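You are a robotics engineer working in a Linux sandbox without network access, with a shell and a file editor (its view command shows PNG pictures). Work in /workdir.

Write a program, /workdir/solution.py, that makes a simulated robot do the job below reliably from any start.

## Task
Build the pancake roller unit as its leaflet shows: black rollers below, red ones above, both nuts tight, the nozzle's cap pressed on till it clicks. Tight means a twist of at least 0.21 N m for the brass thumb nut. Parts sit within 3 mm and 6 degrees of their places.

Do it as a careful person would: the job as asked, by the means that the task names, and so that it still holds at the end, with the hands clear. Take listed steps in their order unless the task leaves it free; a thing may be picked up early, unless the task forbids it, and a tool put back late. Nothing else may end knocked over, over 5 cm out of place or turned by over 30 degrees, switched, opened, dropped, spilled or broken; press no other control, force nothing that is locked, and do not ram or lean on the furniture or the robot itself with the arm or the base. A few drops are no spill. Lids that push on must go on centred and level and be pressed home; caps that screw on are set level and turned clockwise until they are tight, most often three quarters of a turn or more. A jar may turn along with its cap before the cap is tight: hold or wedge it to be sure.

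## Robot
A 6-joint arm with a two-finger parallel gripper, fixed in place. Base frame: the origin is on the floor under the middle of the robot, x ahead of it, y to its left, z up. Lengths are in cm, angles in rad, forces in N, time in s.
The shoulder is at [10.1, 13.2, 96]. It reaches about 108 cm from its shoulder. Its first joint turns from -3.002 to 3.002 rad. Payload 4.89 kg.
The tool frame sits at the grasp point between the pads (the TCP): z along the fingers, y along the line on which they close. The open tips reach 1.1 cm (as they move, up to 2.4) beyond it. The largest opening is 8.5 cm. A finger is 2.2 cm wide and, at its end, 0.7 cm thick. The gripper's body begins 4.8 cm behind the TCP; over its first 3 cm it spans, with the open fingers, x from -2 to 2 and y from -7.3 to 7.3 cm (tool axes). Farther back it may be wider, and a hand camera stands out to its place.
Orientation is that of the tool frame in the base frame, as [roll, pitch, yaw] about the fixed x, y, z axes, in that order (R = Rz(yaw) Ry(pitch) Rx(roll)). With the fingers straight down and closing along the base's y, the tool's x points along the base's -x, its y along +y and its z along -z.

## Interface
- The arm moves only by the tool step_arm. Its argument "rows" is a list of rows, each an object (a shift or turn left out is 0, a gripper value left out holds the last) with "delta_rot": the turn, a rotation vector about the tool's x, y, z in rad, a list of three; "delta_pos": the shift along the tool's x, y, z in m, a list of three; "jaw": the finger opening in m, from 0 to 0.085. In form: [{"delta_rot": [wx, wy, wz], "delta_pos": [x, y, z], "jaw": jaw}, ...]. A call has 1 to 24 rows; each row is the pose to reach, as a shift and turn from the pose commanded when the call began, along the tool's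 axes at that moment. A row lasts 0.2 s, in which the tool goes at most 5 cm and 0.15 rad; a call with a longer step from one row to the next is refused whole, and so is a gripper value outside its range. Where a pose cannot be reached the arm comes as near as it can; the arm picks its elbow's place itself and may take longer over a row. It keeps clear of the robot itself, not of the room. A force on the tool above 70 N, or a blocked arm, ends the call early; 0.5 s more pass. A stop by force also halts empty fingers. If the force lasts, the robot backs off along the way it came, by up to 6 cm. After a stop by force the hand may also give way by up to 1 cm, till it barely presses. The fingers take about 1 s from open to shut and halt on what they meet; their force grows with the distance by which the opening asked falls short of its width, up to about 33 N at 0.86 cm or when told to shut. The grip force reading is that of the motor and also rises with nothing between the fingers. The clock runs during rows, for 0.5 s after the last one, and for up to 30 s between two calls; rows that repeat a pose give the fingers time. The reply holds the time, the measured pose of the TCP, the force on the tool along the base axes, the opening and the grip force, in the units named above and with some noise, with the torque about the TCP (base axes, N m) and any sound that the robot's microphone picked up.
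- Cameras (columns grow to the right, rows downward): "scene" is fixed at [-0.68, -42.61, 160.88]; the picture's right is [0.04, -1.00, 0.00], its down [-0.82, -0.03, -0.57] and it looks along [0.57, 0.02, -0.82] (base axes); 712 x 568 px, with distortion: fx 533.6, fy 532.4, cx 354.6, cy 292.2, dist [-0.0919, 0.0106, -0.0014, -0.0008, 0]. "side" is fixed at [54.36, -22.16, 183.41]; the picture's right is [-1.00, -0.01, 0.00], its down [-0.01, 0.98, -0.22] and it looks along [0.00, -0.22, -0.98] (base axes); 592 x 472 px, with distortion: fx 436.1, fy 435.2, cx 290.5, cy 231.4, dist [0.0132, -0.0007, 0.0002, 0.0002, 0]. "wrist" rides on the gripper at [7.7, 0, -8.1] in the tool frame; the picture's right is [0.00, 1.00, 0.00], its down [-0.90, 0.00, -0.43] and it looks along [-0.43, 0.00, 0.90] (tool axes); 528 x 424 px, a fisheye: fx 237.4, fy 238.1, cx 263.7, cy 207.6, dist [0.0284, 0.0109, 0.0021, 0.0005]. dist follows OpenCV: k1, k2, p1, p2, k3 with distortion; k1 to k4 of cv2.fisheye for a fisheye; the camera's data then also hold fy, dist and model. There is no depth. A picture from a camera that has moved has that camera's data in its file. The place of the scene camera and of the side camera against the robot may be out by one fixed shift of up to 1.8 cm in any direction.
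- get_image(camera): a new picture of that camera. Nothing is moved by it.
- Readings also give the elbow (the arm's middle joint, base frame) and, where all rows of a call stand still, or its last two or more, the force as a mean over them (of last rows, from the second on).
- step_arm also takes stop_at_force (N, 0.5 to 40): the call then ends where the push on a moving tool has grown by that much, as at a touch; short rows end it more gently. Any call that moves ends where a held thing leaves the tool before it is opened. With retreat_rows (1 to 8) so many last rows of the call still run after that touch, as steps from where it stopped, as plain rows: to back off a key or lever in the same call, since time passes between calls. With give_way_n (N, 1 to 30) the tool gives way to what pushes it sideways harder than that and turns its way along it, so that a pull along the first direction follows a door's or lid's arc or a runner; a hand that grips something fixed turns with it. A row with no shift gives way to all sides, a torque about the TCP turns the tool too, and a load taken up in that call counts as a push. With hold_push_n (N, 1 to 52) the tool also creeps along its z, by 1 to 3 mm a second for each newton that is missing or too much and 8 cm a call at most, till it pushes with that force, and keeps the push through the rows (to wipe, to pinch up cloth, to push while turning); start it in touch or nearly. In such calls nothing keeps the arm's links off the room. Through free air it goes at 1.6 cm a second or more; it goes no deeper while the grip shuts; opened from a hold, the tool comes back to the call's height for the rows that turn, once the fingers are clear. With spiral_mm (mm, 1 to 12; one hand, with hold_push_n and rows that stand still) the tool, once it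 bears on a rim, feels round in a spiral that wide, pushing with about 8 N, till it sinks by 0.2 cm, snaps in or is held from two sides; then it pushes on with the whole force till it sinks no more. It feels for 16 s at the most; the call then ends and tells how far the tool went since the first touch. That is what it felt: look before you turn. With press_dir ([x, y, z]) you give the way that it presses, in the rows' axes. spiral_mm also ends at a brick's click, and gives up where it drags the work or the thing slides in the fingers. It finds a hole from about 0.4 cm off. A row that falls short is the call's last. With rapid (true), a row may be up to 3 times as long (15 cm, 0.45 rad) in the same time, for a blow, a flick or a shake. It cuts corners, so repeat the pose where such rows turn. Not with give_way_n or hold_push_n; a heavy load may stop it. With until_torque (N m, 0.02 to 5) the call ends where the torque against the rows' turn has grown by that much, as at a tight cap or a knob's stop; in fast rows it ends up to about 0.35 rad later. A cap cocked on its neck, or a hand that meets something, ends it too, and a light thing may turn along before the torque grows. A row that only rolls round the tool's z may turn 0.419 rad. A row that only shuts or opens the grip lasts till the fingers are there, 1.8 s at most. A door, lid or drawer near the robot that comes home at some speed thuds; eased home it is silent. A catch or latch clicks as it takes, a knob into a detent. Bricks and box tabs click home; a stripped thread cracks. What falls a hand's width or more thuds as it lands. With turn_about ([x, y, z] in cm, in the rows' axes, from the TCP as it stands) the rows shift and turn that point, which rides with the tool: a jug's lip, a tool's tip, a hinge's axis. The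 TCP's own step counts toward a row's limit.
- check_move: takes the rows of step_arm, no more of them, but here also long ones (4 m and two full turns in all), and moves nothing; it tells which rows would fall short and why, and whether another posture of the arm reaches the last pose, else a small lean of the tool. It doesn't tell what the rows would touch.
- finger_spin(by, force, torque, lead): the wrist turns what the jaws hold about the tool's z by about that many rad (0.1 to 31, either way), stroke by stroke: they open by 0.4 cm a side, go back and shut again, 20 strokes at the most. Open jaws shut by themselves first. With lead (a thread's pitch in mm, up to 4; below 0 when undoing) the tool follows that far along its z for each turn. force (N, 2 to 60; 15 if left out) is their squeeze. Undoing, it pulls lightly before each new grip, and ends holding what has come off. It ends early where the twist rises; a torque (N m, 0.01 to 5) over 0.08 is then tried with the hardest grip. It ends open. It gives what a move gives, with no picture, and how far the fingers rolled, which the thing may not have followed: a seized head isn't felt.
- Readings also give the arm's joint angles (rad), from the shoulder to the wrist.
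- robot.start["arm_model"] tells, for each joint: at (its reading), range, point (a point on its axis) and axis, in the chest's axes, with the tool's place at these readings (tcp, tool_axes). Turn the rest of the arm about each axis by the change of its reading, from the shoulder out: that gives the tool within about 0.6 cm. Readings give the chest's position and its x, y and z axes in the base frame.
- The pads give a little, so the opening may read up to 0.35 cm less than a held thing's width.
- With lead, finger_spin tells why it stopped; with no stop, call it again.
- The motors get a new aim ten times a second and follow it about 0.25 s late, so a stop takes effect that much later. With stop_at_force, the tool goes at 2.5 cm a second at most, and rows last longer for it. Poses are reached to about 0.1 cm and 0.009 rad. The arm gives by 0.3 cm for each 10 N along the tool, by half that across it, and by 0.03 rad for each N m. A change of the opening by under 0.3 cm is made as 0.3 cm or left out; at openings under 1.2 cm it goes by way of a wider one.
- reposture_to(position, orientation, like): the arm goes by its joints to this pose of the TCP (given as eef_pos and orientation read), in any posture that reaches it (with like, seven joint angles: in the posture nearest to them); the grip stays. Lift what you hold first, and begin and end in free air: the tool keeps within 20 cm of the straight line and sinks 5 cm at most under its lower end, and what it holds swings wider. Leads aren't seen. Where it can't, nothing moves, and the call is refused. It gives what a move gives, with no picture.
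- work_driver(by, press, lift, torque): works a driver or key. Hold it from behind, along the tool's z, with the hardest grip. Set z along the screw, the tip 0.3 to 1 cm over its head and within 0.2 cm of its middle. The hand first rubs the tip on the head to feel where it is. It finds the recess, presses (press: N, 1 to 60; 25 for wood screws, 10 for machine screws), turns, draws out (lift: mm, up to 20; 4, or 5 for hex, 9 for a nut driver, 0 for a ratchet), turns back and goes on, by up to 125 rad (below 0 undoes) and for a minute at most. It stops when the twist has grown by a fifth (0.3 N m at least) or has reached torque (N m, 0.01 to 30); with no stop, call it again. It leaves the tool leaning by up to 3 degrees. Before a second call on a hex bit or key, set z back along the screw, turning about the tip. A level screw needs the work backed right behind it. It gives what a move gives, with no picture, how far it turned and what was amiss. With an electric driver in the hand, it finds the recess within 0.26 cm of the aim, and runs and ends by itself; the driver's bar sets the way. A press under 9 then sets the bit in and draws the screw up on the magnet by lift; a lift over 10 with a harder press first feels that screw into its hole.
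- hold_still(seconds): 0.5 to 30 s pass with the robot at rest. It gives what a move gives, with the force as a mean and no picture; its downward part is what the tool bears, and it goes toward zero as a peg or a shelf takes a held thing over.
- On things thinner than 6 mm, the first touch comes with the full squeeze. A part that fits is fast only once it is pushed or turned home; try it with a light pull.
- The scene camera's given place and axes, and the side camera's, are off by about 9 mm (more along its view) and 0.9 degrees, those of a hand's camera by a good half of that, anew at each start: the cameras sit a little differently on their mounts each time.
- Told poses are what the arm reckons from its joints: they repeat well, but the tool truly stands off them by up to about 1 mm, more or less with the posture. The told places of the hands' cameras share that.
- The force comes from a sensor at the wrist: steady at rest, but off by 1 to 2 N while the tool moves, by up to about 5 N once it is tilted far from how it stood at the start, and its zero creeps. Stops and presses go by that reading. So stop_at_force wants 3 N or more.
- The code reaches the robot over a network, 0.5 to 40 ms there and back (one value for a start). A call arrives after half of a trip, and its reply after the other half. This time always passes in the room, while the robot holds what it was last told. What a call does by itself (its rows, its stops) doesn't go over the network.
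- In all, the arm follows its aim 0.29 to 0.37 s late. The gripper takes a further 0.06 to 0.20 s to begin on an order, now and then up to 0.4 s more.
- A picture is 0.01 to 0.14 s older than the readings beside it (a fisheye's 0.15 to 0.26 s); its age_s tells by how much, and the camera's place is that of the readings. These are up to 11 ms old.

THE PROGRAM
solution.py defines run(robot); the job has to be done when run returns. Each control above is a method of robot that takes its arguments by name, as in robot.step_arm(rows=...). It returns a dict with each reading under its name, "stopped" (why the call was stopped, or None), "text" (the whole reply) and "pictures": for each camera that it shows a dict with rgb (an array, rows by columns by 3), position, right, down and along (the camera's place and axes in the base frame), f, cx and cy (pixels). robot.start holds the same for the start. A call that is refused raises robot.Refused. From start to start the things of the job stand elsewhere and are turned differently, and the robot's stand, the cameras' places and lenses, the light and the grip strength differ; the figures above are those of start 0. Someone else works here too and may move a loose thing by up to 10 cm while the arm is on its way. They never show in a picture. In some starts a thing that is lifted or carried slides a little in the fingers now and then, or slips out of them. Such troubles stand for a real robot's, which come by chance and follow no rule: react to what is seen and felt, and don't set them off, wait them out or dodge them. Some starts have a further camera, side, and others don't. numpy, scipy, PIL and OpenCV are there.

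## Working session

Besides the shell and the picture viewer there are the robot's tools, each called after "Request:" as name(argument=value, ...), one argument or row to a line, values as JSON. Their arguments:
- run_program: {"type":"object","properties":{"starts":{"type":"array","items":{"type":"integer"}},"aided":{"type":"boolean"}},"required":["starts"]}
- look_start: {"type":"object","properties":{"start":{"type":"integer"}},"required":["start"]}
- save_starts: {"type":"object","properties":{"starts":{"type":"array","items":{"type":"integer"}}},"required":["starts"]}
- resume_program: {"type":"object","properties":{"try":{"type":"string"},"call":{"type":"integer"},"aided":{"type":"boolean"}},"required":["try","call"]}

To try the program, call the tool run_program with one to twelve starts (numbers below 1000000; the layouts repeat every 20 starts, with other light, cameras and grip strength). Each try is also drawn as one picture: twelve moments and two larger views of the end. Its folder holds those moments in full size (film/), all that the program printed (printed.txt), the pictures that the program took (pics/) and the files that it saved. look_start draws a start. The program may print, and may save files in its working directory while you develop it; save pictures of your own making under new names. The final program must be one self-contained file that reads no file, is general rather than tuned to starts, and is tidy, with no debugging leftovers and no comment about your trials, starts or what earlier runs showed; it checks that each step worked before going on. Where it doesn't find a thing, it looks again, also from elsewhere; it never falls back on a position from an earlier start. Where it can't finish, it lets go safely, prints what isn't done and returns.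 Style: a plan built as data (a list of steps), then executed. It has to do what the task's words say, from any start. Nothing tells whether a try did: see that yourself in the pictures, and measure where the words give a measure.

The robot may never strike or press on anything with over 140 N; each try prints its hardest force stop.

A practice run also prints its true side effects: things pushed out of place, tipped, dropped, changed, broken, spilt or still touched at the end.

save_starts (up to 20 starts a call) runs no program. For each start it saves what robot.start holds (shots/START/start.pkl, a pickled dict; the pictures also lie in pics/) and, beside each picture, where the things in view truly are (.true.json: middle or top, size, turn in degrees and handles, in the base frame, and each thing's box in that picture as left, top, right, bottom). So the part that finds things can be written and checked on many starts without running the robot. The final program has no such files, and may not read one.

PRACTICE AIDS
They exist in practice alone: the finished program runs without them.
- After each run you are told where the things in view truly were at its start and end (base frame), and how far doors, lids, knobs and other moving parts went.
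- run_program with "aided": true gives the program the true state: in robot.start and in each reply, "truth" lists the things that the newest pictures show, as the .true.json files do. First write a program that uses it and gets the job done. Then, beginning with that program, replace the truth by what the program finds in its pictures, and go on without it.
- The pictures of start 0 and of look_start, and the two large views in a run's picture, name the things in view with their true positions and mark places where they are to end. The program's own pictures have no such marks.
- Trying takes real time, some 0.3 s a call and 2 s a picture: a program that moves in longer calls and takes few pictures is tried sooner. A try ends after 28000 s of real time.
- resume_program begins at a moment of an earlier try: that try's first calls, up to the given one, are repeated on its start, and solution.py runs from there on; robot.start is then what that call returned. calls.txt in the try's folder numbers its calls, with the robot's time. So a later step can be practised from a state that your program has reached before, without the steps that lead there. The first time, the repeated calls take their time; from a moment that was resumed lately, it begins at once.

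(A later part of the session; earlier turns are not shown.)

```bash
cd /workdir; cat src/a_geom.py src/b_shape.py src/c_parts.py src/d_view.py
```

```text
"""Builds the pancake roller unit in the order of its leaflet.

Lengths are in cm, angles in rad, poses are 4 x 4 matrices in the base frame.
Parts are found by colour and outline, then measured by fitting their edges in
pictures of the hand camera, whose mount is calibrated on the way.
"""
from contextlib import suppress
from copy import copy
from dataclasses import dataclass, replace
from functools import cached_property, lru_cache
from itertools import chain, islice, product

import cv2
import numpy as np
from scipy.spatial.transform import Rotation

X, Y, Z = np.eye(3)


# ---------------------------------------------------------------- geometry

def pose(p=(0, 0, 0), yaw=0.0, rotvec=None):
    T = np.eye(4)
    T[:3, :3] = Rotation.from_rotvec(yaw * Z if rotvec is None else rotvec).as_matrix()
    T[:3, 3] = p
    return T


def shifted(T, by):
    """The pose T moved along the base axes."""
    return pose(by) @ T


def inv(T):
    return np.linalg.inv(T)


def apply(T, points):
    return np.asarray(points, float) @ T[:3, :3].T + T[:3, 3]


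def rotvec_of(R):
    return Rotation.from_matrix(R[:3, :3]).as_rotvec()


def yaw_of(T):
    return np.arctan2(T[1, 0], T[0, 0])


def wrap(angle, period=2 * np.pi):
    return (angle + period / 2) % period - period / 2


def norm(v):
    return np.linalg.norm(v, axis=-1)


def unit(v):
    return v / (norm(v)[..., None] + 1e-12)


def heading(yaw):
    return np.array([np.cos(yaw), np.sin(yaw), 0.0])


def hand_pose(p, yaw, pitch=0.0):
    """Fingers down with the camera's side towards yaw; pitch raises that side."""
    return pose(p, yaw) @ pose(rotvec=np.pi * X) @ pose(rotvec=pitch * Y)


# ------------------------------------------------------------------ shapes

class Shape:
    """Convex solids that hide and collide, and the edges that a picture shows."""

    def __init__(self, spacing=0.4):
        self.spacing = spacing
        self.solids = []
        self.hull = np.zeros((0, 3))
        self.cones = []
        self.edges = np.zeros((0, 4, 3))

    def _edge(self, points, tangent, normal_a, normal_b):
        rows = np.stack(np.broadcast_arrays(points, tangent, normal_a, normal_b), 1)
        self.edges = np.concatenate([self.edges, rows])

    def line(self, a, b, normal_a, normal_b):
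        a, b = np.array(a, float), np.array(b, float)
        count = max(1, int(norm(b - a) / self.spacing))
        steps = (np.arange(count)[:, None] + 1.0) / (count + 1)
        self._edge(a + steps * (b - a), unit(b - a), normal_a, normal_b)
        return self

    def outline(self, polygon, axes, low, high):
        """Edges of an anticlockwise polygon in axes[:2], drawn out along axes[2]."""
        u, v, w = axes
        points = np.array(polygon, float) @ np.array([u, v])
        sides = unit(np.roll(points, -1, 0) - points)
        normals = np.cross(sides, np.cross(u, v))
        for i, a in enumerate(points):
            b = points[(i + 1) % len(points)]
            self.line(a + low * w, b + low * w, normals[i], -w)
            self.line(a + high * w, b + high * w, normals[i], w)
            if sides[i] @ sides[i - 1] < 0.87:
                self.line(a + low * w, a + high * w, normals[i], normals[i - 1])
        return self

    def prism(self, polygon, axes, low, high, edges=True):
        u, v, w = axes
        points = np.array(polygon, float) @ np.array([u, v])
        normals = np.cross(unit(np.roll(points, -1, 0) - points), np.cross(u, v))
        self.solids.append((np.vstack([normals, w, -w]),
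                            np.r_[(normals * points).sum(1), high, -low]))
        ends = [points + low * w, points + high * w]
        for a, b in [ends] + [(end, np.roll(end, 1, 0)) for end in ends]:
            count = int(min(norm(b - a).max(), 24)) + 2
            self.hull = np.vstack([self.hull, *np.linspace(a, b, count)])
        self.hull = np.vstack([self.hull, np.mean(ends, (0, 1))])
        return self.outline(polygon, axes, low, high) if edges else self

    def box(self, xs, ys, zs, edges=True):
        polygon = [(xs[0], ys[0]), (xs[1], ys[0]), (xs[1], ys[1]), (xs[0], ys[1])]
        return self.prism(polygon, (X, Y, Z), *zs, edges=edges)

    def circle(self, centre, radius, axis=Z, faces=((0, 1), (0, 1))):
        """The edge between two faces, whose normals are given outwards and along the axis."""
        count = max(12, int(2 * np.pi * radius / self.spacing))
        angles = 2 * np.pi * (np.arange(count)[:, None] + 0.5) / count
        out = np.cos(angles) * Y + np.sin(angles) * np.cross(axis, Y)
        self._edge(np.array(centre) + radius * out, np.cross(axis, out), *(a * out + b * axis for a, b in faces))
        return self

    def lathe(self, profile, centre=(0, 0, 0), axis=Z):
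        """A round solid whose profile, as (radius, height), is given from the bottom up."""
        centre, side = np.array(centre, float), np.cross(axis, Y)
        points = np.array([(0, profile[0][1]), *profile, (0, profile[-1][1])], float)
        normals = unit(np.diff(points, axis=0))[:, ::-1] * [1, -1]
        angles = np.arange(12) * np.pi / 6
        for i, (radius, height) in enumerate(profile):
            self.circle(centre + height * axis, radius, axis, normals[i:i + 2])
        for (below, low), (above, high) in zip(profile, profile[1:]):
            if high > low:
                ring = min(below, above) * np.c_[np.cos(angles), np.sin(angles)] + [centre @ Y, centre @ side]
                self.prism(ring, (Y, side, axis), low, high, False)
            if high > low + 0.45:
                self.cones.append((centre + low * axis, centre + high * axis, below, above))
        return self

    def moved(self, T):
        shape, R = Shape(self.spacing), T[:3, :3]
        shape.solids = [(normals @ R.T, offsets + normals @ R.T @ T[:3, 3]) for normals, offsets in self.solids]
        shape.hull = apply(T, self.hull)
        shape.cones = [(apply(T, start), apply(T, end), *radii) for start, end, *radii in self.cones]
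        shape.edges = self.edges @ R.T + np.outer([1, 0, 0, 0], T[:3, 3])
        return shape

    def samples(self, eye):
        """Edge points that face the eye, their directions, and their outward sides."""
        points, tangents, a, b = self.edges.transpose(1, 0, 2)
        sight = unit(eye - points)
        face_a, face_b = (a * sight).sum(1), (b * sight).sum(1)
        keep = np.maximum(face_a, face_b) > 0.05
        rim = np.minimum(face_a, face_b) < 0.05
        found = [(points[keep], tangents[keep], ((a + b) * rim[:, None])[keep])]
        for start, end, below, above in self.cones:
            axis, length = unit(end - start), norm(end - start)
            level = (eye - start) @ axis
            across = eye - start - level * axis
            near = (below + (above - below) * level / length) / (norm(across) + 1e-9)
            if abs(near) > 0.77:
                continue
            count = max(2, int(length / self.spacing))
            steps = (np.arange(count)[:, None] + 1.0) / (count + 1)
            for sign in (-1, 1):
                out = near * unit(across) + sign * np.sqrt(1 - near ** 2) * np.cross(axis, unit(across))
                a, b = start + below * out, end + above * out
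                found.append((a + steps * (b - a), np.tile(unit(b - a), (count, 1)), np.tile(out, (count, 1))))
        return [np.concatenate(column) for column in zip(*found)]

    def hides(self, eye, points, margin):
        """Which points lie behind the solids, grown by margin, as seen from the eye."""
        def behind(normals, offsets):
            slope = (points - eye) @ normals.T
            room = offsets + margin - normals @ eye
            reach = room / np.where(np.abs(slope) < 1e-9, 1e-9, slope)
            enter = np.where(slope < 0, reach, 0).max(1)
            leave = np.where(slope >= 0, reach, 1).min(1)
            return enter < np.minimum(leave, 1)

        boxed = behind(*self.bounds)
        return np.any([behind(*solid) for solid in self.solids], 0) if boxed.any() else boxed

    @cached_property
    def bounds(self):
        return np.vstack([np.eye(3), -np.eye(3)]), np.r_[self.hull.max(0), -self.hull.min(0)] + 0.1

    def distance(self, points):
        """About how far each point lies outside the solids."""
        gaps = [(points @ normals.T - offsets).max(1) for normals, offsets in self.solids]
        return np.min(gaps, 0)


def clearance(shape, T, others):
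    """The smallest gap between a shape at T and the other bodies, up to 3 cm."""
    gaps = [3.0]
    for other in others:
        between = inv(T) @ other.pose
        for solid, points in ((shape, apply(between, other.shape.hull)),
                              (other.shape, apply(inv(between), shape.hull))):
            near = ((points > solid.hull.min(0) - 3) & (points < solid.hull.max(0) + 3)).all(1)
            gaps.append(solid.distance(points[near]).min(initial=3))
    return min(gaps)


# ------------------------------------------------------- the kit and the hand

WALL_TOP, WALL_Y, WALL_HALF, WALL_END, FLOOR = 9.85, 6.2, 0.4, 10.2, 1.0
ROLLER_X, WIPER_X, PIN_X, STUD_TOP, PIN_TOP = 4.8, 7.45, 9.2, 13.2, 11.3
WIPER_END, CAP_TOP, FINGER_HALF = 6.85, 1.9, 1.12
SIDES = (-1, 1)
SLOTS = ((WIPER_X, 0.37, 7.05), (ROLLER_X, 0.58, 4.55), (-ROLLER_X, 0.58, 4.55))


def both(half):
    return -half, half


def frame_shape():
    shape = Shape(0.5).box(both(10.8), both(7.5), (0, FLOOR), False)
    for side in (-1, 1):
        ys = side * WALL_Y - WALL_HALF, side * WALL_Y + WALL_HALF
        profile, end = [(-WALL_END, FLOOR), (WALL_END, FLOOR), (WALL_END, WALL_TOP)], WALL_END
        for x, half, bottom in SLOTS:
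            flank = [(half + 0.15, WALL_TOP), (half, WALL_TOP - 0.3), (half, bottom)]
            profile += [(x + dx, z) for dx, z in flank] + [(x - dx, z) for dx, z in flank[::-1]]
            shape.box((x + half, end), ys, (0, WALL_TOP), False)
            shape.box((x - half - 0.1, x + half + 0.1), ys, (0, bottom), False)
            end = x - half
        shape.box((-WALL_END, end), ys, (0, WALL_TOP), False)
        shape.outline(profile + [(-WALL_END, WALL_TOP)], (X, Z, Y), *ys)
        for x, top in ((-PIN_X, PIN_TOP), (0, STUD_TOP), (PIN_X, PIN_TOP)):
            shape.lathe([(0.3, WALL_TOP), (0.3, top)], (x, side * WALL_Y, 0))
        shape.box((side * 8.95 - 0.25, side * 8.95 + 0.25), both(2.9), (FLOOR, 1.6), False)
    return shape


def pan_shape():
    shape = Shape().box(both(2.97), both(0.29), (0.47, 1.76)).box(both(5), both(8), (0, 0.47), False)
    for side, (out, along, half, length) in product(SIDES, ((X, Y, 5.39, 8.47), (Y, X, 8.47, 5.39))):
        out, end, inner = side * out, (length - 0.7) * along, half - 0.15
        wall = [(inner, -length), (half, -length), (half, length), (inner, length)]
        shape.prism(wall, (out, along, Z), 0.1, 1.35, False)
        for reach, height, faces in ((half + 0.02, 0.1, (out, -Z)), (half, 1.45, (Z, out)), (inner, 1.45, (Z, -out))):
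            middle = reach * out + height * Z
            shape.line(middle - end, middle + end, *faces)
    return shape


def roller_shape():
    half = [(1.81, 4.88), (1.57, 5.04), (0.61, 5.04), (0.61, 5.6), (0.44, 5.6), (0.44, 7.49)]
    return Shape().lathe([(radius, -x) for radius, x in half[::-1]] + half, axis=X)


def cradle_shape():
    """The piece of rack round one roller."""
    shape = Shape().box(both(7.0), both(3.1), (-2.5, -2.1), False)
    return shape.box((5.6, 7.0), both(3.1), (-2.5, -0.6), False).box((-7.0, -5.6), both(3.1), (-2.5, -0.6), False)


def spacer_shape():
    flank = [(0.36, 0), (0.5, 0.22), (0.5, 2.98), (0.36, 3.2)]
    flange = [(0.6, 0.38), (0.84, 0.38), (0.84, 2.82), (0.6, 2.82), (0.47, 2.57), (0.47, 0.63)]
    shape = Shape(0.2).prism(flank + [(-x, z) for x, z in flank[::-1]], (X, Z, Y), *both(0.47))
    return shape.prism(flange, (Y, Z, X), *both(1.09)).prism(flange, (-Y, Z, X), *both(1.09))


def wiper_shape():
    shape = Shape(0.3).box(both(5.13), both(0.59), (0, 2.66))
    return shape.box((5.13, WIPER_END), both(0.29), (0.1, 2.66)).box((-WIPER_END, -5.13), both(0.29), (0.1, 2.66))


def bar_shape(half_length, half_width, holes):
    shape = Shape(0.3).box(both(half_length), both(half_width), (0, 1.0))
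    for x, radius in holes:
        shape.circle((x, 0, 1.0), radius)
    return shape


def round_shape(*profile, top_hole=0.0, bottom_hole=0.0):
    shape = Shape(0.25).lathe(profile)
    for radius, height, side in ((top_hole, profile[-1][1], 1), (bottom_hole, 0, -1)):
        if radius:
            shape.circle((0, 0, height), radius, faces=((0, side), (0, side)))
    return shape


def nozzle_shape():
    return round_shape((0.38, 0), (0.78, 0.74), (0.78, 2.13), (1.46, 2.13), (1.46, 3.22), (1.4, 3.4),
                       (0.79, 3.4), (0.79, 4.6), (0.68, 4.8))


def nut_shape():
    return round_shape((0.86, 0), (0.86, 0.65), (1.37, 0.65), (1.37, 1.6), top_hole=0.28, bottom_hole=0.28)


def cap_shape():
    return round_shape((1.18, 0), (1.18, 1.78), bottom_hole=0.8)


def stand_shape():
    return round_shape((2.4, 0), (2.4, 0.4), (1.1, 0.4), (1.1, 2.9), top_hole=0.8)


def leaflet_shape():
    shape = Shape(1.0).prism([(0, 0), (0, 0.5), (-16.5, 29.1), (-17, 0)], (Y, Z, X), -21.07, 21.07, False)
    face = unit(np.array([0, 28.6, 16.5]))
    corners = [(-21.07, -16.5, 29.1), (-21.07, 0, 0.5), (21.07, 0, 0.5), (21.07, -16.5, 29.1)]
    for a, b in zip(corners, corners[1:]):
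        shape.line(a, b, face, face)
    return shape


def tip_reach(opening):
    """How far the fingertips stand beyond the TCP."""
    return np.sqrt(5.7 ** 2 - (opening / 2 - 0.6) ** 2) - 3.28


@lru_cache(maxsize=None)
def hand_shape(opening, camera=True):
    """Fingers, links, palm and camera in the tool frame."""
    gap, tip = opening / 2, tip_reach(opening)
    finger = [(gap, tip), (gap, tip - 3.8), (gap + 1.5, tip - 3.8), (gap + 1.3, tip - 1.0), (gap + 0.7, tip)]
    inner = [(gap, tip - 4.1), (0.7, -8.5), (2.2, -8.5), (gap + 1.5, tip - 4.1)]
    outer = [(gap + 1.3, tip - 3.7), (gap + 0.5, tip - 4.8), (3.0, -9.0), (6.8, -9.0), (6.3 + gap / 7, -6.0 - gap / 2),
             (gap + 3.0, tip - 4.6)]
    shape = Shape()
    for side in (Y, -Y):
        for polygon, half in ((finger, FINGER_HALF), (inner, 1.95), (outer, 1.3)):
            shape.prism(cv2.convexHull(np.float32(polygon))[:, 0], (side, Z, X), -half, half, False)
    shape.prism([(-2, -7), (-3.7, -10), (-3.7, -22), (3.7, -22), (3.7, -10), (2, -7)], (X, Z, Y), -3.9, 3.9, False)
    if camera:
        shape.box((-5.4, -3), both(2.7), (-16, -8), False).box((3.7, 6.3), both(1.2), (-14, -10.2), False)
        shape.box((6.3, 10), both(1.8), (-12, -7.4), False)
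    return shape


@dataclass(eq=False)
class Kind:
    """A sort of thing, with its origin under its middle (a roller's on its axis)."""
    name: str
    shape: Shape
    level: float  # height of the outline by which it is found
    colour: tuple  # ranges of log red/green, log blue/green and log lightness; None for glinting steel
    period: float = np.pi  # the turn after which it looks the same; 0 if round
    rest: float = 0.0  # height of its origin above the bench where it is kept
    least: float = 2.25  # the merit that a find needs
    righted: "Kind" = None  # if it has fallen over: what it is once stood up
    fall: np.ndarray = None  # and the pose of that in it

    @property
    def upright(self):
        return self.righted.upright if self.righted else self

    @property
    def can_roll(self):
        return self.period and not self.upright.period

    @property
    def radius(self):
        return norm(self.shape.hull[:, :2]).max()


def fallen(kind, stance, level, period, spin=0.0, tilt=np.pi / 2):
    """The kind, spun about its axis and then tipped over with its top towards -x."""
    turn = pose(rotvec=-tilt * Y) @ pose(yaw=spin)
    hull = apply(turn, kind.shape.hull)
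    fall = shifted(turn, [-(hull[:, 0].min() + hull[:, 0].max()) / 2, 0, -hull[:, 2].min()])
    return replace(kind, name=f"{kind.upright.name} {stance}", shape=kind.shape.moved(fall), level=level,
                   period=period, righted=kind, fall=fall)


ANY = (-9, 9)
GREY = ((-0.06, 0.08), (-0.08, 0.1))
FRAME = Kind("frame", frame_shape(), WALL_TOP, ((-0.3, -0.1), (-0.1, 0.03), ANY), 2 * np.pi)
LEAFLET = Kind("leaflet", leaflet_shape(), 0.5, ((-0.03, 0.1), (-0.2, -0.04), (0, 9)), 2 * np.pi)
PAN = Kind("crumb pan", pan_shape(), 1.45, (*GREY, ANY))
BLACK = Kind("black roller", roller_shape(), 0.0, (*GREY, (-9, -0.4)), rest=2.5, least=2.0)
RED = Kind("red roller", roller_shape(), 0.0, ((0.45, 9), (-0.35, 0), ANY), rest=2.5, least=2.4)
SPACER = Kind("spacer", spacer_shape(), 2.82, ((-9, -0.12), (0.25, 9), ANY), least=2.05)
WIPER = Kind("wiper", wiper_shape(), 2.66, ((-0.1, 0.25), (-9, -0.35), (-0.4, 9)))
KEEPER = Kind("keeper bar", bar_shape(10.2, 0.9, [(-PIN_X, 0.35), (0, 0.35), (PIN_X, 0.35)]), 1.0,
              (*GREY, (-9, -0.35)), least=2.7)
BRIDGE = Kind("bridge", bar_shape(7.62, 1.72, [(-WALL_Y, 0.35), (0, 0.79), (WALL_Y, 0.35)]), 1.0,
              (*GREY, (0.35, 9)), least=2.6)
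NUT = Kind("thumb nut", nut_shape(), 1.6, ((-0.05, 0.35), (-9, -0.2), ANY), 0)
NOZZLE = Kind("nozzle", nozzle_shape(), 3.4, None, 0)
CAP = Kind("cap", cap_shape(), 1.78, ((-9, -0.25), (-9, -0.2), ANY), 0)
STAND = Kind("stand", stand_shape(), 2.9, (*GREY, (-9, -0.2)), 0)

SPACER_ON_EDGE = fallen(SPACER, "on its edge", 2.18, np.pi)
SPACER_ON_FACE = fallen(SPACER, "on its face", 1.68, np.pi, spin=np.pi / 2)
WIPER_ON_END = fallen(WIPER, "on its end", 13.66, np.pi)
WIPER_ON_SIDE = fallen(WIPER_ON_END, "on its side", 1.18, np.pi, spin=np.pi / 2)
KEEPER_TOPPLING = fallen(KEEPER, "toppling", 1.0, np.pi, spin=np.pi / 2, tilt=0.85)
KEEPER_ON_EDGE = fallen(KEEPER_TOPPLING, "on its edge", 1.8, np.pi, tilt=np.pi / 2 - 0.85)
BRIDGE_TOPPLING = fallen(BRIDGE, "toppling", 1.0, np.pi, spin=np.pi / 2, tilt=0.85)
BRIDGE_ON_EDGE = fallen(BRIDGE_TOPPLING, "on its edge", 3.44, np.pi, tilt=np.pi / 2 - 0.85)
NUT_ON_SIDE = fallen(NUT, "on its side", 1.37, 2 * np.pi)
NUT_LEANING = fallen(NUT, "leaning", 1.3, 2 * np.pi, tilt=0.9)
NUT_UPSIDE_DOWN = fallen(NUT_ON_SIDE, "upside down", 0.95, 0)
NOZZLE_ON_SIDE = fallen(NOZZLE, "on its side", 1.46, 2 * np.pi)
NOZZLE_LEANING = fallen(NOZZLE, "leaning", 1.55, 2 * np.pi, tilt=1.11)
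CAP_ON_SIDE = fallen(CAP, "on its side", 1.18, 2 * np.pi)
CAP_UPSIDE_DOWN = fallen(CAP_ON_SIDE, "upside down", 1.78, 0)


# ---------------------------------------------------------------- pictures

class View:
    """A picture with its lens, its told pose and the correction of its mount."""

    def __init__(self, picture, mount=None):
        self.rgb = np.asarray(picture["rgb"])[..., :3].astype(np.float32)
        axes = np.array([picture["right"], picture["down"], picture["along"]], float).T
        self.told = pose(picture["position"], rotvec=rotvec_of(axes))
        self.mount = np.eye(4) if mount is None else mount
        self.focal = np.array([picture["f"], picture.get("fy", picture["f"])])
        self.centre = np.array([picture["cx"], picture["cy"]])
        self.dist = np.array(picture.get("dist", np.zeros(5)), float)
        self.fisheye = picture.get("model") == "fisheye"
        self.size = np.array(self.rgb.shape[1::-1])
        self.blockers = []

    @cached_property
    def tints(self):
        """Log red/green, log blue/green and log lightness against the picture's grey."""
        logs = np.log(self.rgb + 8)
        tints = np.dstack([logs[..., 0] - logs[..., 1], logs[..., 2] - logs[..., 1], logs.mean(-1)])
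        middling = tints[(self.rgb.min(-1) > 60) & (self.rgb.max(-1) < 225)][::7]
        grey = np.zeros(3)
        for radius in (0.2, 0.12, 0.08):
            near = middling[norm(middling[:, :2] - grey[:2]) < radius]
            grey = np.median(near, 0) if len(near) else np.r_[grey[:2], tints[..., 2].mean()]
        return (tints - grey).astype(np.float32)

    def likeness(self, colour):
        """For each pixel, how well it fits the ranges of a colour, from 0 to 1."""
        low, high = np.float32(colour).T
        beyond = np.maximum(low - self.tints, self.tints - high) / np.float32([0.05, 0.05, 0.15])
        return np.clip(1 - beyond.max(-1), 0, 1)

    @property
    def pose(self):
        return self.told @ self.mount

    @property
    def eye(self):
        return self.pose[:3, 3]

    def project(self, points):
        x, y, z = np.moveaxis((points - self.eye) @ self.pose[:3, :3], -1, 0)
        if self.fisheye:
            r = np.hypot(x, y) + 1e-9
            angle = np.arctan2(r, z)
            scale = angle * np.polyval(np.r_[self.dist[3::-1], 1], angle ** 2) / r
            flat = x * scale, y * scale
        else:
            z = np.maximum(z, 1e-3)
            x, y = np.clip(x / z, -1.3, 1.3), np.clip(y / z, -1.3, 1.3)
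            k1, k2, p1, p2, k3 = self.dist
            r2 = x * x + y * y
            scale = np.polyval([k3, k2, k1, 1], r2)
            flat = (x * scale + 2 * p1 * x * y + p2 * (r2 + 2 * x * x),
                    y * scale + 2 * p2 * x * y + p1 * (r2 + 2 * y * y))
        return np.stack(flat, -1) * self.focal + self.centre

    def shows(self, points, border=4):
        """Which points lie inside the picture."""
        pixels = self.project(points)
        inside = ((pixels > border) & (pixels < self.size - 1 - border)).all(-1)
        if self.fisheye:
            inside &= norm(pixels - self.centre) < 0.5 * self.size[0] - border
        return inside

    def sees(self, points, others=()):
        """Which points lie inside the picture and are hidden by nothing known."""
        seen = self.shows(points)
        for shape, T, margin in self.blockers + list(others):
            back = inv(T)
            seen[seen] = ~shape.hides(apply(back, self.eye), apply(back, points[seen]), margin)
        return seen

    def sample(self, pixels, image=None):
        pixels = pixels.astype(np.float32)
        return cv2.remap(self.rgb if image is None else image, pixels[..., 0], pixels[..., 1],
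                         cv2.INTER_LINEAR, borderMode=cv2.BORDER_REPLICATE)


# ------------------------------------------------------------ edge fitting

STEP = 0.5


class Edges:
    """Contrast along the normals of a shape's edges in one view."""

    def __init__(self, view, shape, T, reach, others=()):
        points, tangents, outward = shape.samples(apply(inv(T), view.eye))
        points, tangents, outward = apply(T, points), tangents @ T[:3, :3].T, outward @ T[:3, :3].T
        seen = view.sees(points, [(shape, T, -0.03), *others])
        self.view, self.points, self.count = view, points[seen], int(seen.sum())
        self.offsets = np.arange(-reach - STEP, reach + 1.5 * STEP, STEP)
        if not self.count:
            return
        pixels = view.project(self.points)
        slopes = np.stack([(view.project(self.points + 0.01 * e) - pixels) / 0.01 for e in (X, Y, Z)], -1)
        along = unit(np.einsum("nij,nj->ni", slopes, tangents[seen]))
        normal = np.c_[along[:, 1], -along[:, 0]]
        self.gain = np.einsum("ni,nij->nj", normal, slopes)
        side = np.sign((self.gain * outward[seen]).sum(1))
        side[side == 0] = 1
        normal, self.gain = normal * side[:, None], self.gain * side[:, None]
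        steps = np.arange(-reach - 2 * STEP, reach + 2.5 * STEP, STEP)
        lines = pixels[:, None] + steps[:, None] * normal[:, None]
        colours = sum(view.sample(lines + k * along[:, None]) for k in (-1, 0, 1)) / 3
        level = np.sqrt(colours + 20) * 20
        self.contrast = norm(level[:, 2:] - level[:, :-2]) / np.sqrt(3)

    def peaks(self, spread):
        """The offset of the likeliest edge on each normal, and how much it counts."""
        c, rows = self.contrast, np.arange(self.count)
        crest = (c[:, 1:-1] >= c[:, :-2]) & (c[:, 1:-1] > c[:, 2:])
        worth = crest * np.sqrt(c[:, 1:-1]) * np.exp(-0.5 * (self.offsets[1:-1] / spread) ** 2)
        i = worth.argmax(1) + 1
        left, top, right = c[rows, i - 1], c[rows, i], c[rows, i + 1]
        fine = 0.5 * (left - right) / np.minimum(left - 2 * top + right, -1e-6)
        weight = np.clip((top - 2.5) / 6, 0, 1) * (worth.max(1) > 0)
        return self.offsets[i] + STEP * np.clip(fine, -1, 1), weight

    def by_body(self, T):
        """Pixels per shift and turn of the body, along its own axes."""
        R = T[:3, :3]
        return np.hstack([self.gain @ R, np.cross(self.points - T[:3, 3], self.gain) @ R])

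    def by_mount(self):
        return -self.by_body(self.view.pose)


def nudge(T, twist):
    return T @ pose(twist[:3], rotvec=twist[3:])
```

```bash
cd /workdir; cat src/e_fit.py src/f_arm.py
```

```text
@dataclass(eq=False)
class Body:
    shape: Shape
    pose: np.ndarray
    kind: Kind = None
    merit: float = 0.0


NEAR, WIDE = (3, 2, 1.5, 1, 1), (8, 6, 4, 3, 2, 1.5, 1, 1)  # pixels within which edges are sought, round by round
ON_BENCH, ASKEW = (2, 2, 1e-3, 1e-4, 1e-4, 0.3), (2, 2, 0.7, 0.05, 0.15, 0.3)
IN_GRIP, SLID = (0.1, 0.03, 0.01, 0.004, 0.003, 0.006), (0.4, 0.03, 0.3, 0.004, 0.1, 0.006)
SEATED, COCKED = (0.2, 0.2, 0.01, 0.003, 0.003, 0.02), (0.3, 0.3, 0.3, 0.02, 0.05, 0.03)


def fit(body, views, slack=ON_BENCH, spreads=NEAR, others=(), mount=None, pivot=None):
    """Moves the body, and the views' mount if it is given, till the edges match.

    slack tells how far the body may shift and turn along the axes of the pivot,
    by default its own. The result is the share of its visible edges that the
    pictures then show.
    """
    pivot = body.pose if pivot is None else pivot
    in_pivot = inv(pivot) @ body.pose
    stiffness = np.r_[slack, [0.6] * 3 + [0.015] * 3 if mount is not None else [1e-6] * 6] ** -2.0
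    moved, support = np.zeros(12), 0.0
    hiding = [(other.shape, other.pose, 0.03) for other in others]
    for spread in spreads:
        found = [Edges(view, body.shape, body.pose, max(2, 2 * spread), hiding) for view in views]
        found = [edges for edges in found if edges.count]
        if sum(edges.count for edges in found) < 12:
            return 0.0
        gain = np.vstack([np.hstack([edges.by_body(pivot), edges.by_mount()]) for edges in found])
        offsets, weights = map(np.concatenate, zip(*[edges.peaks(spread) for edges in found]))
        step = np.zeros(12)
        for width in (1, 0.7, 0.5, 0.5, 0.5):
            w = weights / (1 + ((offsets - gain @ step) / (width * spread)) ** 2) ** 2 / spread ** 2
            step = np.linalg.solve(gain.T @ (w[:, None] * gain) + np.diag(stiffness),
                                   gain.T @ (w * offsets) - stiffness * moved)
        moved += step
        pivot = nudge(pivot, step[:6])
        body.pose = pivot @ in_pivot
        if mount is not None:
            mount[:] = nudge(mount, step[6:])
        support = np.mean(weights * (np.abs(offsets - gain @ step) < 0.8))
    return support


def measure(body, views, slacks, others=(), pivot=None):
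    """Fits the body with ever more slack and reach, where that matches the pictures clearly better."""
    start, best = body.pose, -1.0
    for slack, spreads in product(slacks, (NEAR, WIDE)):
        trial = Body(body.shape, start)
        support = fit(trial, views, slack, spreads, others, pivot=pivot)
        if support > best + 0.07:
            best, body.pose = support, trial.pose
    return best


# --------------------------------------------------------------- searching

CELL = 0.25


def square(half, step):
    """The points of a level grid round the origin."""
    line = np.arange(-round(half / step), round(half / step) + 1) * step
    return np.dstack([*np.meshgrid(line, line), np.zeros((len(line),) * 2)])


def chart(views, centre, half, colour, others):
    """Level maps of edge direction, of the colour, and of bare bench, over all views."""
    coarse = centre + square(half, 1.0)
    size = (len(coarse) - 1) * round(1 / CELL) + 1
    index = np.float32(np.dstack(np.meshgrid(*[np.arange(size) * CELL] * 2)))
    total = np.zeros((size, size, 5), np.float32)
    for view in views:
        seen = view.sees(coarse.reshape(-1, 3), [(o.shape, o.pose, -0.03) for o in others])
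        sight = view.eye - coarse
        weight = seen.reshape(coarse.shape[:2]) * unit(sight)[..., 2] ** 3 * (30 / norm(sight)) ** 2
        pixels, weight = (cv2.remap(np.float32(m), index, None, cv2.INTER_LINEAR)
                          for m in (view.project(coarse), weight))
        level = view.sample(pixels, cv2.GaussianBlur(np.sqrt(view.rgb + 20), (0, 0), 0.7))
        gx, gy = (cv2.Sobel(level, -1, *order, scale=1 / 8) for order in ((1, 0), (0, 1)))
        xx, yy, xy = ((a * b).mean(-1) for a, b in ((gx, gx), (gy, gy), (gx, gy)))
        soft = xx + yy + 0.2 ** 2
        bare = view.sample(pixels, view.likeness((*GREY, ANY)))
        like = view.sample(pixels, view.likeness(colour)) if colour else 2 * (xx + yy) / (soft + 0.3 ** 2)
        total += weight[..., None] * np.dstack([(yy - xx) / soft, -2 * xy / soft, like, bare, np.ones_like(soft)])
    return total[..., :4] / (total[..., 4:] + 0.03)


def stencil(kind, yaw):
    """What the maps of a chart should hold round a thing turned by yaw."""
    turn = pose(yaw=yaw)
    points, tangents, _ = kind.shape.samples(1000 * Z)
    depth, slope = (0.8, 0.6) if kind.can_roll else (0.06, 0.1)
    flat = (np.abs(points[:, 2] - kind.level) < depth) & (np.abs(tangents[:, 2]) < slope)
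    points, tangents = apply(turn, points[flat]), apply(turn, tangents[flat])
    cells = square(norm(points[:, :2]).max() + 1.5, CELL)
    layers = np.zeros(cells.shape[:2] + (4,), np.float32)
    column, row = np.round(points[:, :2] / CELL + len(cells) // 2).astype(int).T
    angle = 2 * np.arctan2(tangents[:, 1], tangents[:, 0])
    np.add.at(layers[..., :2], (row, column), np.c_[np.cos(angle), np.sin(angle)] / len(points))
    local = apply(inv(turn), cells.reshape(-1, 3)) + (kind.level - 0.05) * Z
    gap = kind.shape.distance(local).reshape(cells.shape[:2])
    inside, ring = gap <= 0, (gap > 0.6) & (gap < 1.4)
    layers[..., 2] = inside / inside.sum() - 0.5 * ring / ring.sum()
    layers[..., 3] = ring / ring.sum()
    return layers


def is_free(body, others):
    return clearance(body.shape, body.pose, others) > -0.27


def candidates(kind, views, centre, half, others):
    """Poses of a kind of thing on the bench, whose height centre gives, likeliest first."""
    half = round(half)
    centre = centre + kind.rest * Z
    maps = chart(views, centre + kind.level * Z, half, kind.colour, others)
    yaws = np.linspace(0, kind.period, int(kind.period * np.clip(kind.radius, 3, 12) / 0.6) + 1, endpoint=False)
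    best, best_yaw = np.full(maps.shape[:2], -1.0), np.zeros(maps.shape[:2])
    for yaw in yaws:
        layers = stencil(kind, yaw)
        along, across, colour, bare = (
            cv2.filter2D(maps[..., k], -1, layers[..., k], borderType=cv2.BORDER_CONSTANT) for k in range(4))
        score = along + across + colour - 2 * np.clip(0.5 - bare, 0, 1)
        best_yaw[score > best] = yaw
        best = np.maximum(best, score)
    rows, columns = np.nonzero(best == cv2.dilate(best, np.ones((5, 5))))
    for i in np.argsort(-best[rows, columns])[:300]:
        r, c = rows[i], columns[i]
        T = pose(centre + [c * CELL - half, r * CELL - half, 0], best_yaw[r, c])
        body = Body(kind.shape, T, kind, best[r, c])
        if is_free(body, others):
            yield body


def find(kinds, count, views, centre, half, others, slack=ON_BENCH, lifts=(0,)):
    """Up to count things of these kinds that the views show within half of centre, and at these heights."""
    tried = []
    for kind, lift in product(kinds, lifts):
        for body in islice(candidates(kind, views, centre + lift * Z, half, others), count + (2 if lift else 6)):
            turns = np.arange(12) * np.pi / 6 if kind.can_roll else (0,)
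            tried += [replace(body, pose=body.pose @ pose(yaw=turn)) for turn in turns]
    for body in tried:
        support = measure(body, views, [slack], others)
        body.merit = body.merit + 2 * support if support > 0.35 else 0
    found = []
    for body in sorted(tried, key=lambda body: -body.merit):
        if body.merit > body.kind.least and len(found) < count and is_free(body, others + found):
            found.append(body)
    return found


# --------------------------------------------------------------------- arm

SHOULDER = np.array([6.0, 0.0, 96.0])
SIDE_OFFSET, ARM_LENGTH, WRIST_LENGTH, HAND_LENGTH = 13.35, 81.0, 10.0, 24.2
WRIST_RADIUS, ROLL_LIMIT = 6.5, 2.95
ROW_SHIFT, ROW_TURN, CALL_ROWS = 4.0, 0.14, 20


class Trouble(Exception):
    """A step did not work as it should."""


class OutOfReach(Trouble):
    """The arm fell short of a pose."""


class Lost(Trouble):
    """A part is no longer where it was known to be."""

    def __init__(self, how, near):
        super().__init__(how)
        self.near = near


def wrist_frame(position, fingers):
    """The centre of the wrist, the arm's radial direction, and the wrist's axis."""
    centre = position - HAND_LENGTH * fingers - SHOULDER
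    bearing = np.arctan2(centre[1], centre[0]) - np.arcsin(SIDE_OFFSET / max(norm(centre[:2]), 20))
    return centre, heading(bearing), unit(np.cross(fingers, heading(bearing + np.pi / 2)))


def wrist_joints(T):
    """The middles of the wrist's three housings."""
    centre, radial, axis = wrist_frame(T[:3, 3], T[:3, 2])
    first = centre - WRIST_LENGTH * axis
    return SHOULDER + [centre, first, first - SIDE_OFFSET * np.cross(Z, radial)]


def spare_reach(T):
    centre, radial, axis = wrist_frame(T[:3, 3], T[:3, 2])
    centre = centre - WRIST_LENGTH * axis
    return ARM_LENGTH - np.hypot(centre @ radial, centre[2])


def roll_of(T):
    """The angle of the last joint."""
    axis = wrist_frame(T[:3, 3], T[:3, 2])[2]
    return np.arctan2(np.cross(T[:3, 0], axis) @ T[:3, 2], -axis @ T[:3, 0])


def reachable(T, spare=0.0):
    return spare_reach(T) >= spare and abs(roll_of(T)) <= ROLL_LIMIT


def drawn_in(T):
    """The pose T, moved towards the shoulder if the arm is too short for it."""
    for _ in range(4):
        T = shifted(T, min(spare_reach(T), 0) * unit((T[:3, 3] - SHOULDER) * [1, 1, 0]))
    return T


def straight(a, b, step=ROW_SHIFT):
    """Poses from a to b along a line."""
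    change = inv(a) @ b
    shift, turn = change[:3, 3], rotvec_of(change)
    count = int(max(norm(shift) / step, norm(turn) / ROW_TURN)) + 1
    return [a @ pose(shift * k / count, rotvec=turn * k / count) for k in range(1, count + 1)]


def joined(poses, step=ROW_SHIFT):
    return [T for a, b in zip(poses, poses[1:]) for T in straight(a, b, step)]


def nearest(poses, T):
    return min(poses, key=lambda other: norm((other - T)[:3, 3]))


def upward(T, height):
    """Poses from T up by height, drawn in where the arm is too short."""
    return [T] + [drawn_in(shifted(T, h * Z)) for h in np.linspace(0, height, int(height / 2.5) + 2)[1:]]


def sweep(a, b):
    """Poses from a to b that turn the way which keeps the last joint off its stop."""
    short, paths = wrap(yaw_of(b) - yaw_of(a)), []
    for turn in (short, short - np.copysign(2 * np.pi, short)):
        lean = rotvec_of(inv(a) @ pose(yaw=-turn) @ b)
        count = int(max(norm((b - a)[:3, 3]) / 3.3, (abs(turn) + norm(lean)) / 0.13)) + 1
        path = []
        for t in np.linspace(0, 1, count + 1):
            T = pose(yaw=t * turn) @ a @ pose(rotvec=t * lean)
            T[:3, 3] = (a + t * (b - a))[:3, 3]
            path.append(drawn_in(T))
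        paths.append(path)
    return min(paths, key=lambda path: np.abs(np.diff([roll_of(T) for T in path])).max() > np.pi)


def fan(centre, depths, widths):
    """Rows of points before and behind centre as seen from the shoulder, in a zigzag."""
    offset = centre - SHOULDER
    distances, bearing = np.maximum(norm(offset[:2]) + np.array(depths), 38), np.arctan2(offset[1], offset[0])
    return np.array([SHOULDER + distance * heading(bearing + width / distance)
                     for row, distance in enumerate(distances) for width in widths[::(-1) ** row]])


class Arm:
    """Moves the hand to poses in the base frame and keeps its last readings."""

    def __init__(self, robot):
        self.robot, self.sounds = robot, []
        self.read(robot.start)
        self.aim = self.pose

    def read(self, reply):
        self.reply = reply
        self.pose = pose(reply["eef_pos"], rotvec=Rotation.from_euler("xyz", reply["orientation"]).as_rotvec())
        self.opening = reply["grip_width"]
        self.sounds += [reply["heard"]] if reply.get("heard") else []
        return reply

    def follow(self, path, jaw=None, rest=0, **options):
        """Runs through the poses; False if the arm was stopped on the way."""
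        path = path + path[-1:] * rest
        while path:
            count = len(path) if len(path) <= CALL_ROWS + rest and len(path) <= 22 else CALL_ROWS
            chunk, path = path[:count], path[count:]
            changes = [inv(self.aim) @ T for T in chunk]
            rows = [{"delta_pos": (T[:3, 3] / 100).tolist(), "delta_rot": rotvec_of(T).tolist()}
                    for T in changes]
            if jaw is not None:
                rows[0]["jaw"] = float(jaw) / 100
            reply = self.read(self.robot.step_arm(rows=rows, **options))
            if reply["stopped"] or "out of reach" in reply["text"]:
                on_line = "row's line" in (reply["stopped"] or "")
                self.aim = nearest(straight(self.aim, chunk[-1], 0.01), self.pose) if on_line else self.pose
                return False
            self.aim = chunk[-1]
        return True

    def settle(self):
        """Draws the aim towards the reading if nothing pushes on the hand, lest relative moves add up to a drift."""
        if norm(self.reply["force"]) < 2.5:
            miss = inv(self.aim) @ self.pose
            self.aim = nudge(self.aim, 0.4 * np.r_[miss[:3, 3], rotvec_of(miss)])
```

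```bash
cd /workdir; cat src/g_grip.py src/i_plan.py
```

```text
# ------------------------------------------------------------------- grips

SLANTS = (0, 0.15, -0.15, 0.3, -0.3, 0.45, -0.45, 0.6, -0.6)
SKEWS = (0, 0.35, -0.35, 0.7, -0.7)


@dataclass(eq=False)
class Grip:
    """How a kind of part is taken."""
    width: float
    tips: float  # height of the fingertips' lowest corner in the part
    offsets: tuple = (0.0,)  # where along the part it may be taken
    play: float = 1.4  # how much wider the fingers come down
    release: float = 0.8  # how much wider they leave it
    squeeze: float = 0.9
    yaw: float = 0.0  # of the tool's x in the part
    pitches: tuple = SLANTS

    def tool(self, offset, pitch):
        """The tool's pose in the part."""
        tips = offset * heading(self.yaw) + (self.tips + abs(np.sin(pitch))) * Z
        return hand_pose(tips, self.yaw, pitch) @ pose(-tip_reach(self.width) * Z)


def fallen_grips(width, length=0.0, tips=0.25, offset=0.0, squeeze=0.9):
    """Grips that lean towards a fallen part's top, and plain ones, also by its ends, to move it first."""
    return [Grip(width, tips, (offset,), squeeze=squeeze, pitches=(0.96, 1.1, 0.6, 0.3, 0)),
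            Grip(width, tips, (-offset / 2,), squeeze=squeeze, pitches=(-0.6, -0.47, 0.3), yaw=np.pi),
            *([Grip(length, tips, (0, 0.5, -0.5), squeeze=squeeze, yaw=np.pi / 2)] if length else [])]


GRIPS = {
    PAN: [Grip(0.6, 0.6, (1.3,), play=2.0)],
    BLACK: [Grip(3.6, -0.7, (0, 1, -1, 2, -2), play=1.2)],
    RED: [Grip(3.6, -0.7, (0, 1, -1, 2, -2), play=1.2)],
    SPACER: [Grip(1.7, 1.75), Grip(2.2, 1.5, yaw=np.pi / 2)],
    WIPER: [Grip(1.2, 1.95, (0, 1.5, -1.5, 3, -3), release=0.4)],
    KEEPER: [Grip(1.8, 0.2, (0, 1.5, -1.5, 4, -4, 7, -7))],
    BRIDGE: [Grip(3.4, 0.2, (0, 2, -2, 4, -4))],
    NUT: [Grip(2.8, 0.5)],
    NOZZLE: [Grip(2.94, 2.3, play=1.0)],
    CAP: [Grip(2.34, 0.5, squeeze=0.4)],
    SPACER_ON_EDGE: fallen_grips(1.7, 3.2),
    SPACER_ON_FACE: fallen_grips(2.2, 3.2),
    WIPER_ON_END: fallen_grips(1.2, tips=6.0),
    WIPER_ON_SIDE: fallen_grips(2.7, tips=0.15, offset=0.3),
    KEEPER_ON_EDGE: [Grip(1.0, 1.15, (0, 3, -3), play=1.0, release=0.3, yaw=np.pi / 2, pitches=(0,))],
    BRIDGE_ON_EDGE: [Grip(1.0, 2.2, (0, 3, -3), play=1.0, release=0.3, yaw=np.pi / 2, pitches=(0,))],
    NUT_ON_SIDE: fallen_grips(2.8, 1.6),
    NUT_LEANING: fallen_grips(2.8),
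    NUT_UPSIDE_DOWN: fallen_grips(2.8, tips=0.15, offset=0.5),
    NOZZLE_ON_SIDE: fallen_grips(2.94, 4.8),
    NOZZLE_LEANING: fallen_grips(2.94, tips=0.4),
    CAP_ON_SIDE: fallen_grips(2.34, 1.8, squeeze=0.4),
    CAP_UPSIDE_DOWN: fallen_grips(2.34, offset=0.4, squeeze=0.4),
}


@dataclass(eq=False)
class Hold:
    """A way to take one part: the hand's pose and opening, and its pose in the part once shut."""
    grip: Grip
    hand: np.ndarray
    opening: float
    tool: np.ndarray
    gets_on: bool  # whether it serves to seat the part, or to stand it up if it has fallen


def stances(kind):
    return [stance for stance in GRIPS if stance.upright is kind]


def twins(kind, T):
    """The poses in which a part looks as it does at T."""
    count = round(2 * np.pi / kind.period) if kind.period else 24
    return [T @ pose(yaw=2 * np.pi * k / count) for k in range(count)]


def lowest(shape, T):
    return apply(T, shape.hull)[:, 2].min()


# ------------------------------------------------------------------- bench

class Bench:
    """What is known of the bench and the things on it, and how the hand gets at them."""

    def __init__(self, height):
        self.height = height
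        self.frame, self.worktop = None, None
        self.fixed, self.loose, self.built = [], [], []

    @property
    def bodies(self):
        return ([self.frame] if self.frame else []) + self.fixed + self.loose + self.built

    @property
    def middle(self):
        return self.frame.pose[:3, 3]

    def others(self, *parts):
        return [body for body in self.bodies if body not in parts]

    def parts(self, kind):
        """The loose parts of a kind, upright or fallen, nearest first."""
        return sorted((body for body in self.loose if body.kind.upright is kind),
                      key=lambda body: norm(body.pose[:2, 3] - SHOULDER[:2]))

    def seat(self, step):
        return self.frame.pose @ step.seat

    def seat_for(self, step, part, proud):
        """The pose at the height proud over the step's seat that is turned most like the part."""
        seats = twins(step.kind, shifted(self.seat(step), proud * Z))
        return min(seats, key=lambda T: norm(rotvec_of(inv(T) @ part.pose)))

    def sits_well(self, step, part, proud, play):
        seat = self.seat_for(step, part, proud)
        heights = (apply(part.pose, part.shape.hull) - apply(seat, part.shape.hull))[:, 2]
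        return part.kind is step.kind and np.abs(heights).max() < 0.5 and norm((part.pose - seat)[:2, 3]) < play

    def in_unit(self, part):
        return all(np.abs((inv(self.frame.pose) @ part.pose)[:2, 3]) < (WALL_END, WALL_Y + 1))

    def in_sight(self, part, view):
        """Whether a part lies outside the unit, and other things hide little of it from the view."""
        points = apply(part.pose, part.shape.hull)
        hidden = [other.shape.hides(apply(inv(other.pose), view.eye), apply(inv(other.pose), points), 0)
                  for other in self.others(part)]
        return not self.in_unit(part) and np.any(hidden, 0).mean() < 0.5

    def carried(self, body, T):
        """A copy of a body of the unit, as it lies when the frame is at T."""
        return replace(body, pose=T @ inv(self.frame.pose) @ body.pose)

    def place_frame(self, T):
        for body in self.built:
            body.pose = self.carried(body, T).pose
        self.frame.pose = T

    def mark_worktop(self):
        """The stretch of bench that the things stand on."""
        feet = np.vstack([apply(body.pose, body.shape.hull) for body in self.loose + [self.frame]])
        outline = cv2.convexHull(np.float32(feet[:, :2]))[:, 0]
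        self.worktop = Shape().prism(outline, (X, Y, Z), self.height - 20, self.height + 20, False)

    def effort(self, hand, opening, rise, others, leeway=0.0):
        """How awkward it is to bring the hand straight down by rise to a pose; leeway relaxes the margins."""
        shape, joints = hand_shape(round(opening, 1)), wrist_joints(hand)
        if not all(reachable(T, 0.3 - leeway) for T in (hand, shifted(hand, rise * Z))):
            return np.inf
        room = min(other.shape.distance(apply(inv(other.pose), joints)).min() for other in others)
        if min(room, joints[:, 2].min() - self.height) < WRIST_RADIUS - 3 * leeway:
            return np.inf
        gap = min(clearance(shape, T, others) for T in upward(hand, 7.4))
        if min(gap, lowest(shape, hand) - self.height) < 0.05 - leeway:
            return np.inf
        return 2 * max(0, 0.8 - gap) + 0.03 * roll_of(hand) ** 2

    def easiest(self, kind, T, tool, *conditions):
        """The least effort among the twins of T, and that twin."""
        return min(((self.effort(twin @ tool, *conditions), twin) for twin in twins(kind, T)),
                   key=lambda option: option[0])

    def sequel(self, part, grip, tool, step):
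        """The effort of seating a part that is held so, or of standing a fallen one up."""
        opening = grip.width + grip.release
        if part.kind.righted:
            return 0 if lowest(hand_shape(round(opening, 1)), inv(part.kind.fall) @ tool) > 0.15 else np.inf
        seat = shifted(self.seat(step), step.short * Z)
        return self.easiest(part.kind, seat, tool, opening, step.rise, self.others(part))[0]

    def choose_hold(self, part, step=None, without=None):
        """The easiest way to take a part, and one that gets it on if the step is given.

        Without a step the fingers may also come down askew and turn a bar as they shut.
        """
        others = self.others(part, without)
        skews = SKEWS if step is None and part.kind in (KEEPER, BRIDGE, WIPER) else (0,)
        options = [(2 * abs(pitch) + 0.25 * abs(offset) + 5 * abs(skew) + 3 * (play < grip.play),
                    grip, offset, pitch, skew, play)
                   for grip in GRIPS[part.kind] for play in (grip.play, grip.release)
                   for offset, pitch, skew in product(grip.offsets, grip.pitches, skews)]
        least, best = np.inf, None
        for cost, grip, offset, pitch, skew, play in sorted(options, key=lambda option: option[0]):
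            if cost >= least:
                break
            tool = grip.tool(offset, pitch)
            turn = pose(offset * X, skew) @ pose(-offset * X)
            opening = (grip.width + 2.2 * abs(np.sin(skew))) / np.cos(skew) + play
            pick, twin = self.easiest(part.kind, part.pose, turn @ tool, opening, 2.5, others)
            cost += pick + (np.inf if skew and clearance(part.shape, twin @ turn, others) < 0.5 else 0)
            if cost < least and step:
                cost += self.sequel(part, grip, tool, step)
            if cost < least:
                least, best = cost, Hold(grip, twin @ turn @ tool, opening, tool, step is not None)
        return best

    def in_the_way(self, part):
        """The loose neighbours of a part without which the hand would get at it; else all of them."""
        near = [body for body in self.loose if body is not part and clearance(part.shape, part.pose, [body]) < 3]
        return [body for body in near if self.choose_hold(part, without=body)] or near

    def free_spots(self, part):
        """Places where the part can be put down, handiest first; a roller goes back in the rack."""
        if part.kind.rest:
            yield from (body.pose for body in self.fixed if body.kind is None
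                        and clearance(part.shape, body.pose, self.loose) > 0)
            return
        points = (self.middle + square(42, 2.0)).reshape(-1, 3)
        room = np.min([body.shape.distance(apply(inv(body.pose), points + 0.5 * Z)) for body in self.bodies], 0)
        room = np.minimum(room, 3 - self.worktop.distance(points))
        merit = np.minimum(room, 9) - 0.15 * abs(norm((points - SHOULDER)[:, :2]) - 65)
        for i, yaw in product(np.argsort(-merit)[:80], np.arange(4 if part.kind.period else 1) * np.pi / 4):
            T = pose(points[i], yaw)
            if self.worktop.distance(apply(T, part.shape.hull)).max() < 0 and clearance(part.shape, T, self.bodies) > 1:
                yield T

    def resting_place(self, part, hold, step):
        """Where to put a held part down: if possible, where a grip that gets it on can be taken."""
        opening, possible = hold.grip.width + hold.grip.play, []
        step = step if step and part.kind in stances(step.kind) else None
        for spot in self.free_spots(part):
            cost, twin = self.easiest(part.kind, shifted(spot, 0.3 * Z), hold.tool, opening, 2.5, self.bodies)
            twin = shifted(twin, -0.3 * Z)
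            if cost < 1.5 and (not step or self.choose_hold(Body(part.shape, twin, part.kind), step)):
                return twin
            possible.append((cost, twin))
        cost, twin = min(possible, key=lambda option: option[0], default=(np.inf, None))
        if cost == np.inf:
            raise Trouble("there is no free place to put it down")
        return twin


# -------------------------------------------------------------------- plan

@dataclass(eq=False)
class Step:
    kind: Kind
    seat: np.ndarray  # the part's place in the frame
    entry: float  # the height in the frame at which its origin first meets the unit
    finish: object = None  # what is done once it is there
    short: float = 0.0  # how far above its seat the hand has to leave it
    proud: float = 0.0  # how far above its seat it may stop before it is finished
    play: float = 0.4  # how far off the middle of its seat it may be seen
    force: float = 6.0  # the push at which the part counts as stopped

    @property
    def rise(self):
        """How far above its seat the part is aimed."""
        return self.entry - self.seat[2, 3] - self.short + GAP


ACROSS = np.pi / 2
PLAN = [
    Step(PAN, pose((0, 0, FLOOR), ACROSS), STUD_TOP, play=0.26),
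    *[Step(BLACK, pose((x * ROLLER_X, 0, 5.05), ACROSS), WALL_TOP + 0.5) for x in SIDES],
    *[Step(SPACER, pose((x * ROLLER_X, y * WALL_Y, 5.55)), WALL_TOP) for x in SIDES for y in SIDES],
    *[Step(RED, pose((x * ROLLER_X, 0, 9.25), ACROSS), WALL_TOP + 0.5) for x in SIDES],
    Step(WIPER, pose((WIPER_X, 0, 7.05), ACROSS), WALL_TOP, Job.centre, short=1.9, play=0.8),
    *[Step(KEEPER, pose((0, y * WALL_Y, WALL_TOP)), STUD_TOP) for y in SIDES],
    Step(BRIDGE, pose((0, 0, 10.85), ACROSS), STUD_TOP),
    *[Step(NUT, pose((0, y * WALL_Y, 11.85)), STUD_TOP, Job.tighten, proud=0.7) for y in SIDES],
    Step(NOZZLE, pose((0, 0, 9.75)), 11.85),
    Step(CAP, pose((0, 0, 13.15)), 14.55, Job.snap_on, proud=0.3),
]


def run(robot):
    job, done = Job(robot), 0
    try:
        job.survey()
        for step in PLAN:
            job.build(step)
            done += 1
    except (Trouble, robot.Refused) as trouble:
        print(f"Stopped: {trouble}. Not done:", ", ".join(step.kind.name for step in PLAN[done:]))
    try:
        job.stand_clear()
    except (Trouble, robot.Refused) as trouble:
        print(f"The hand is not clear: {trouble}")
```

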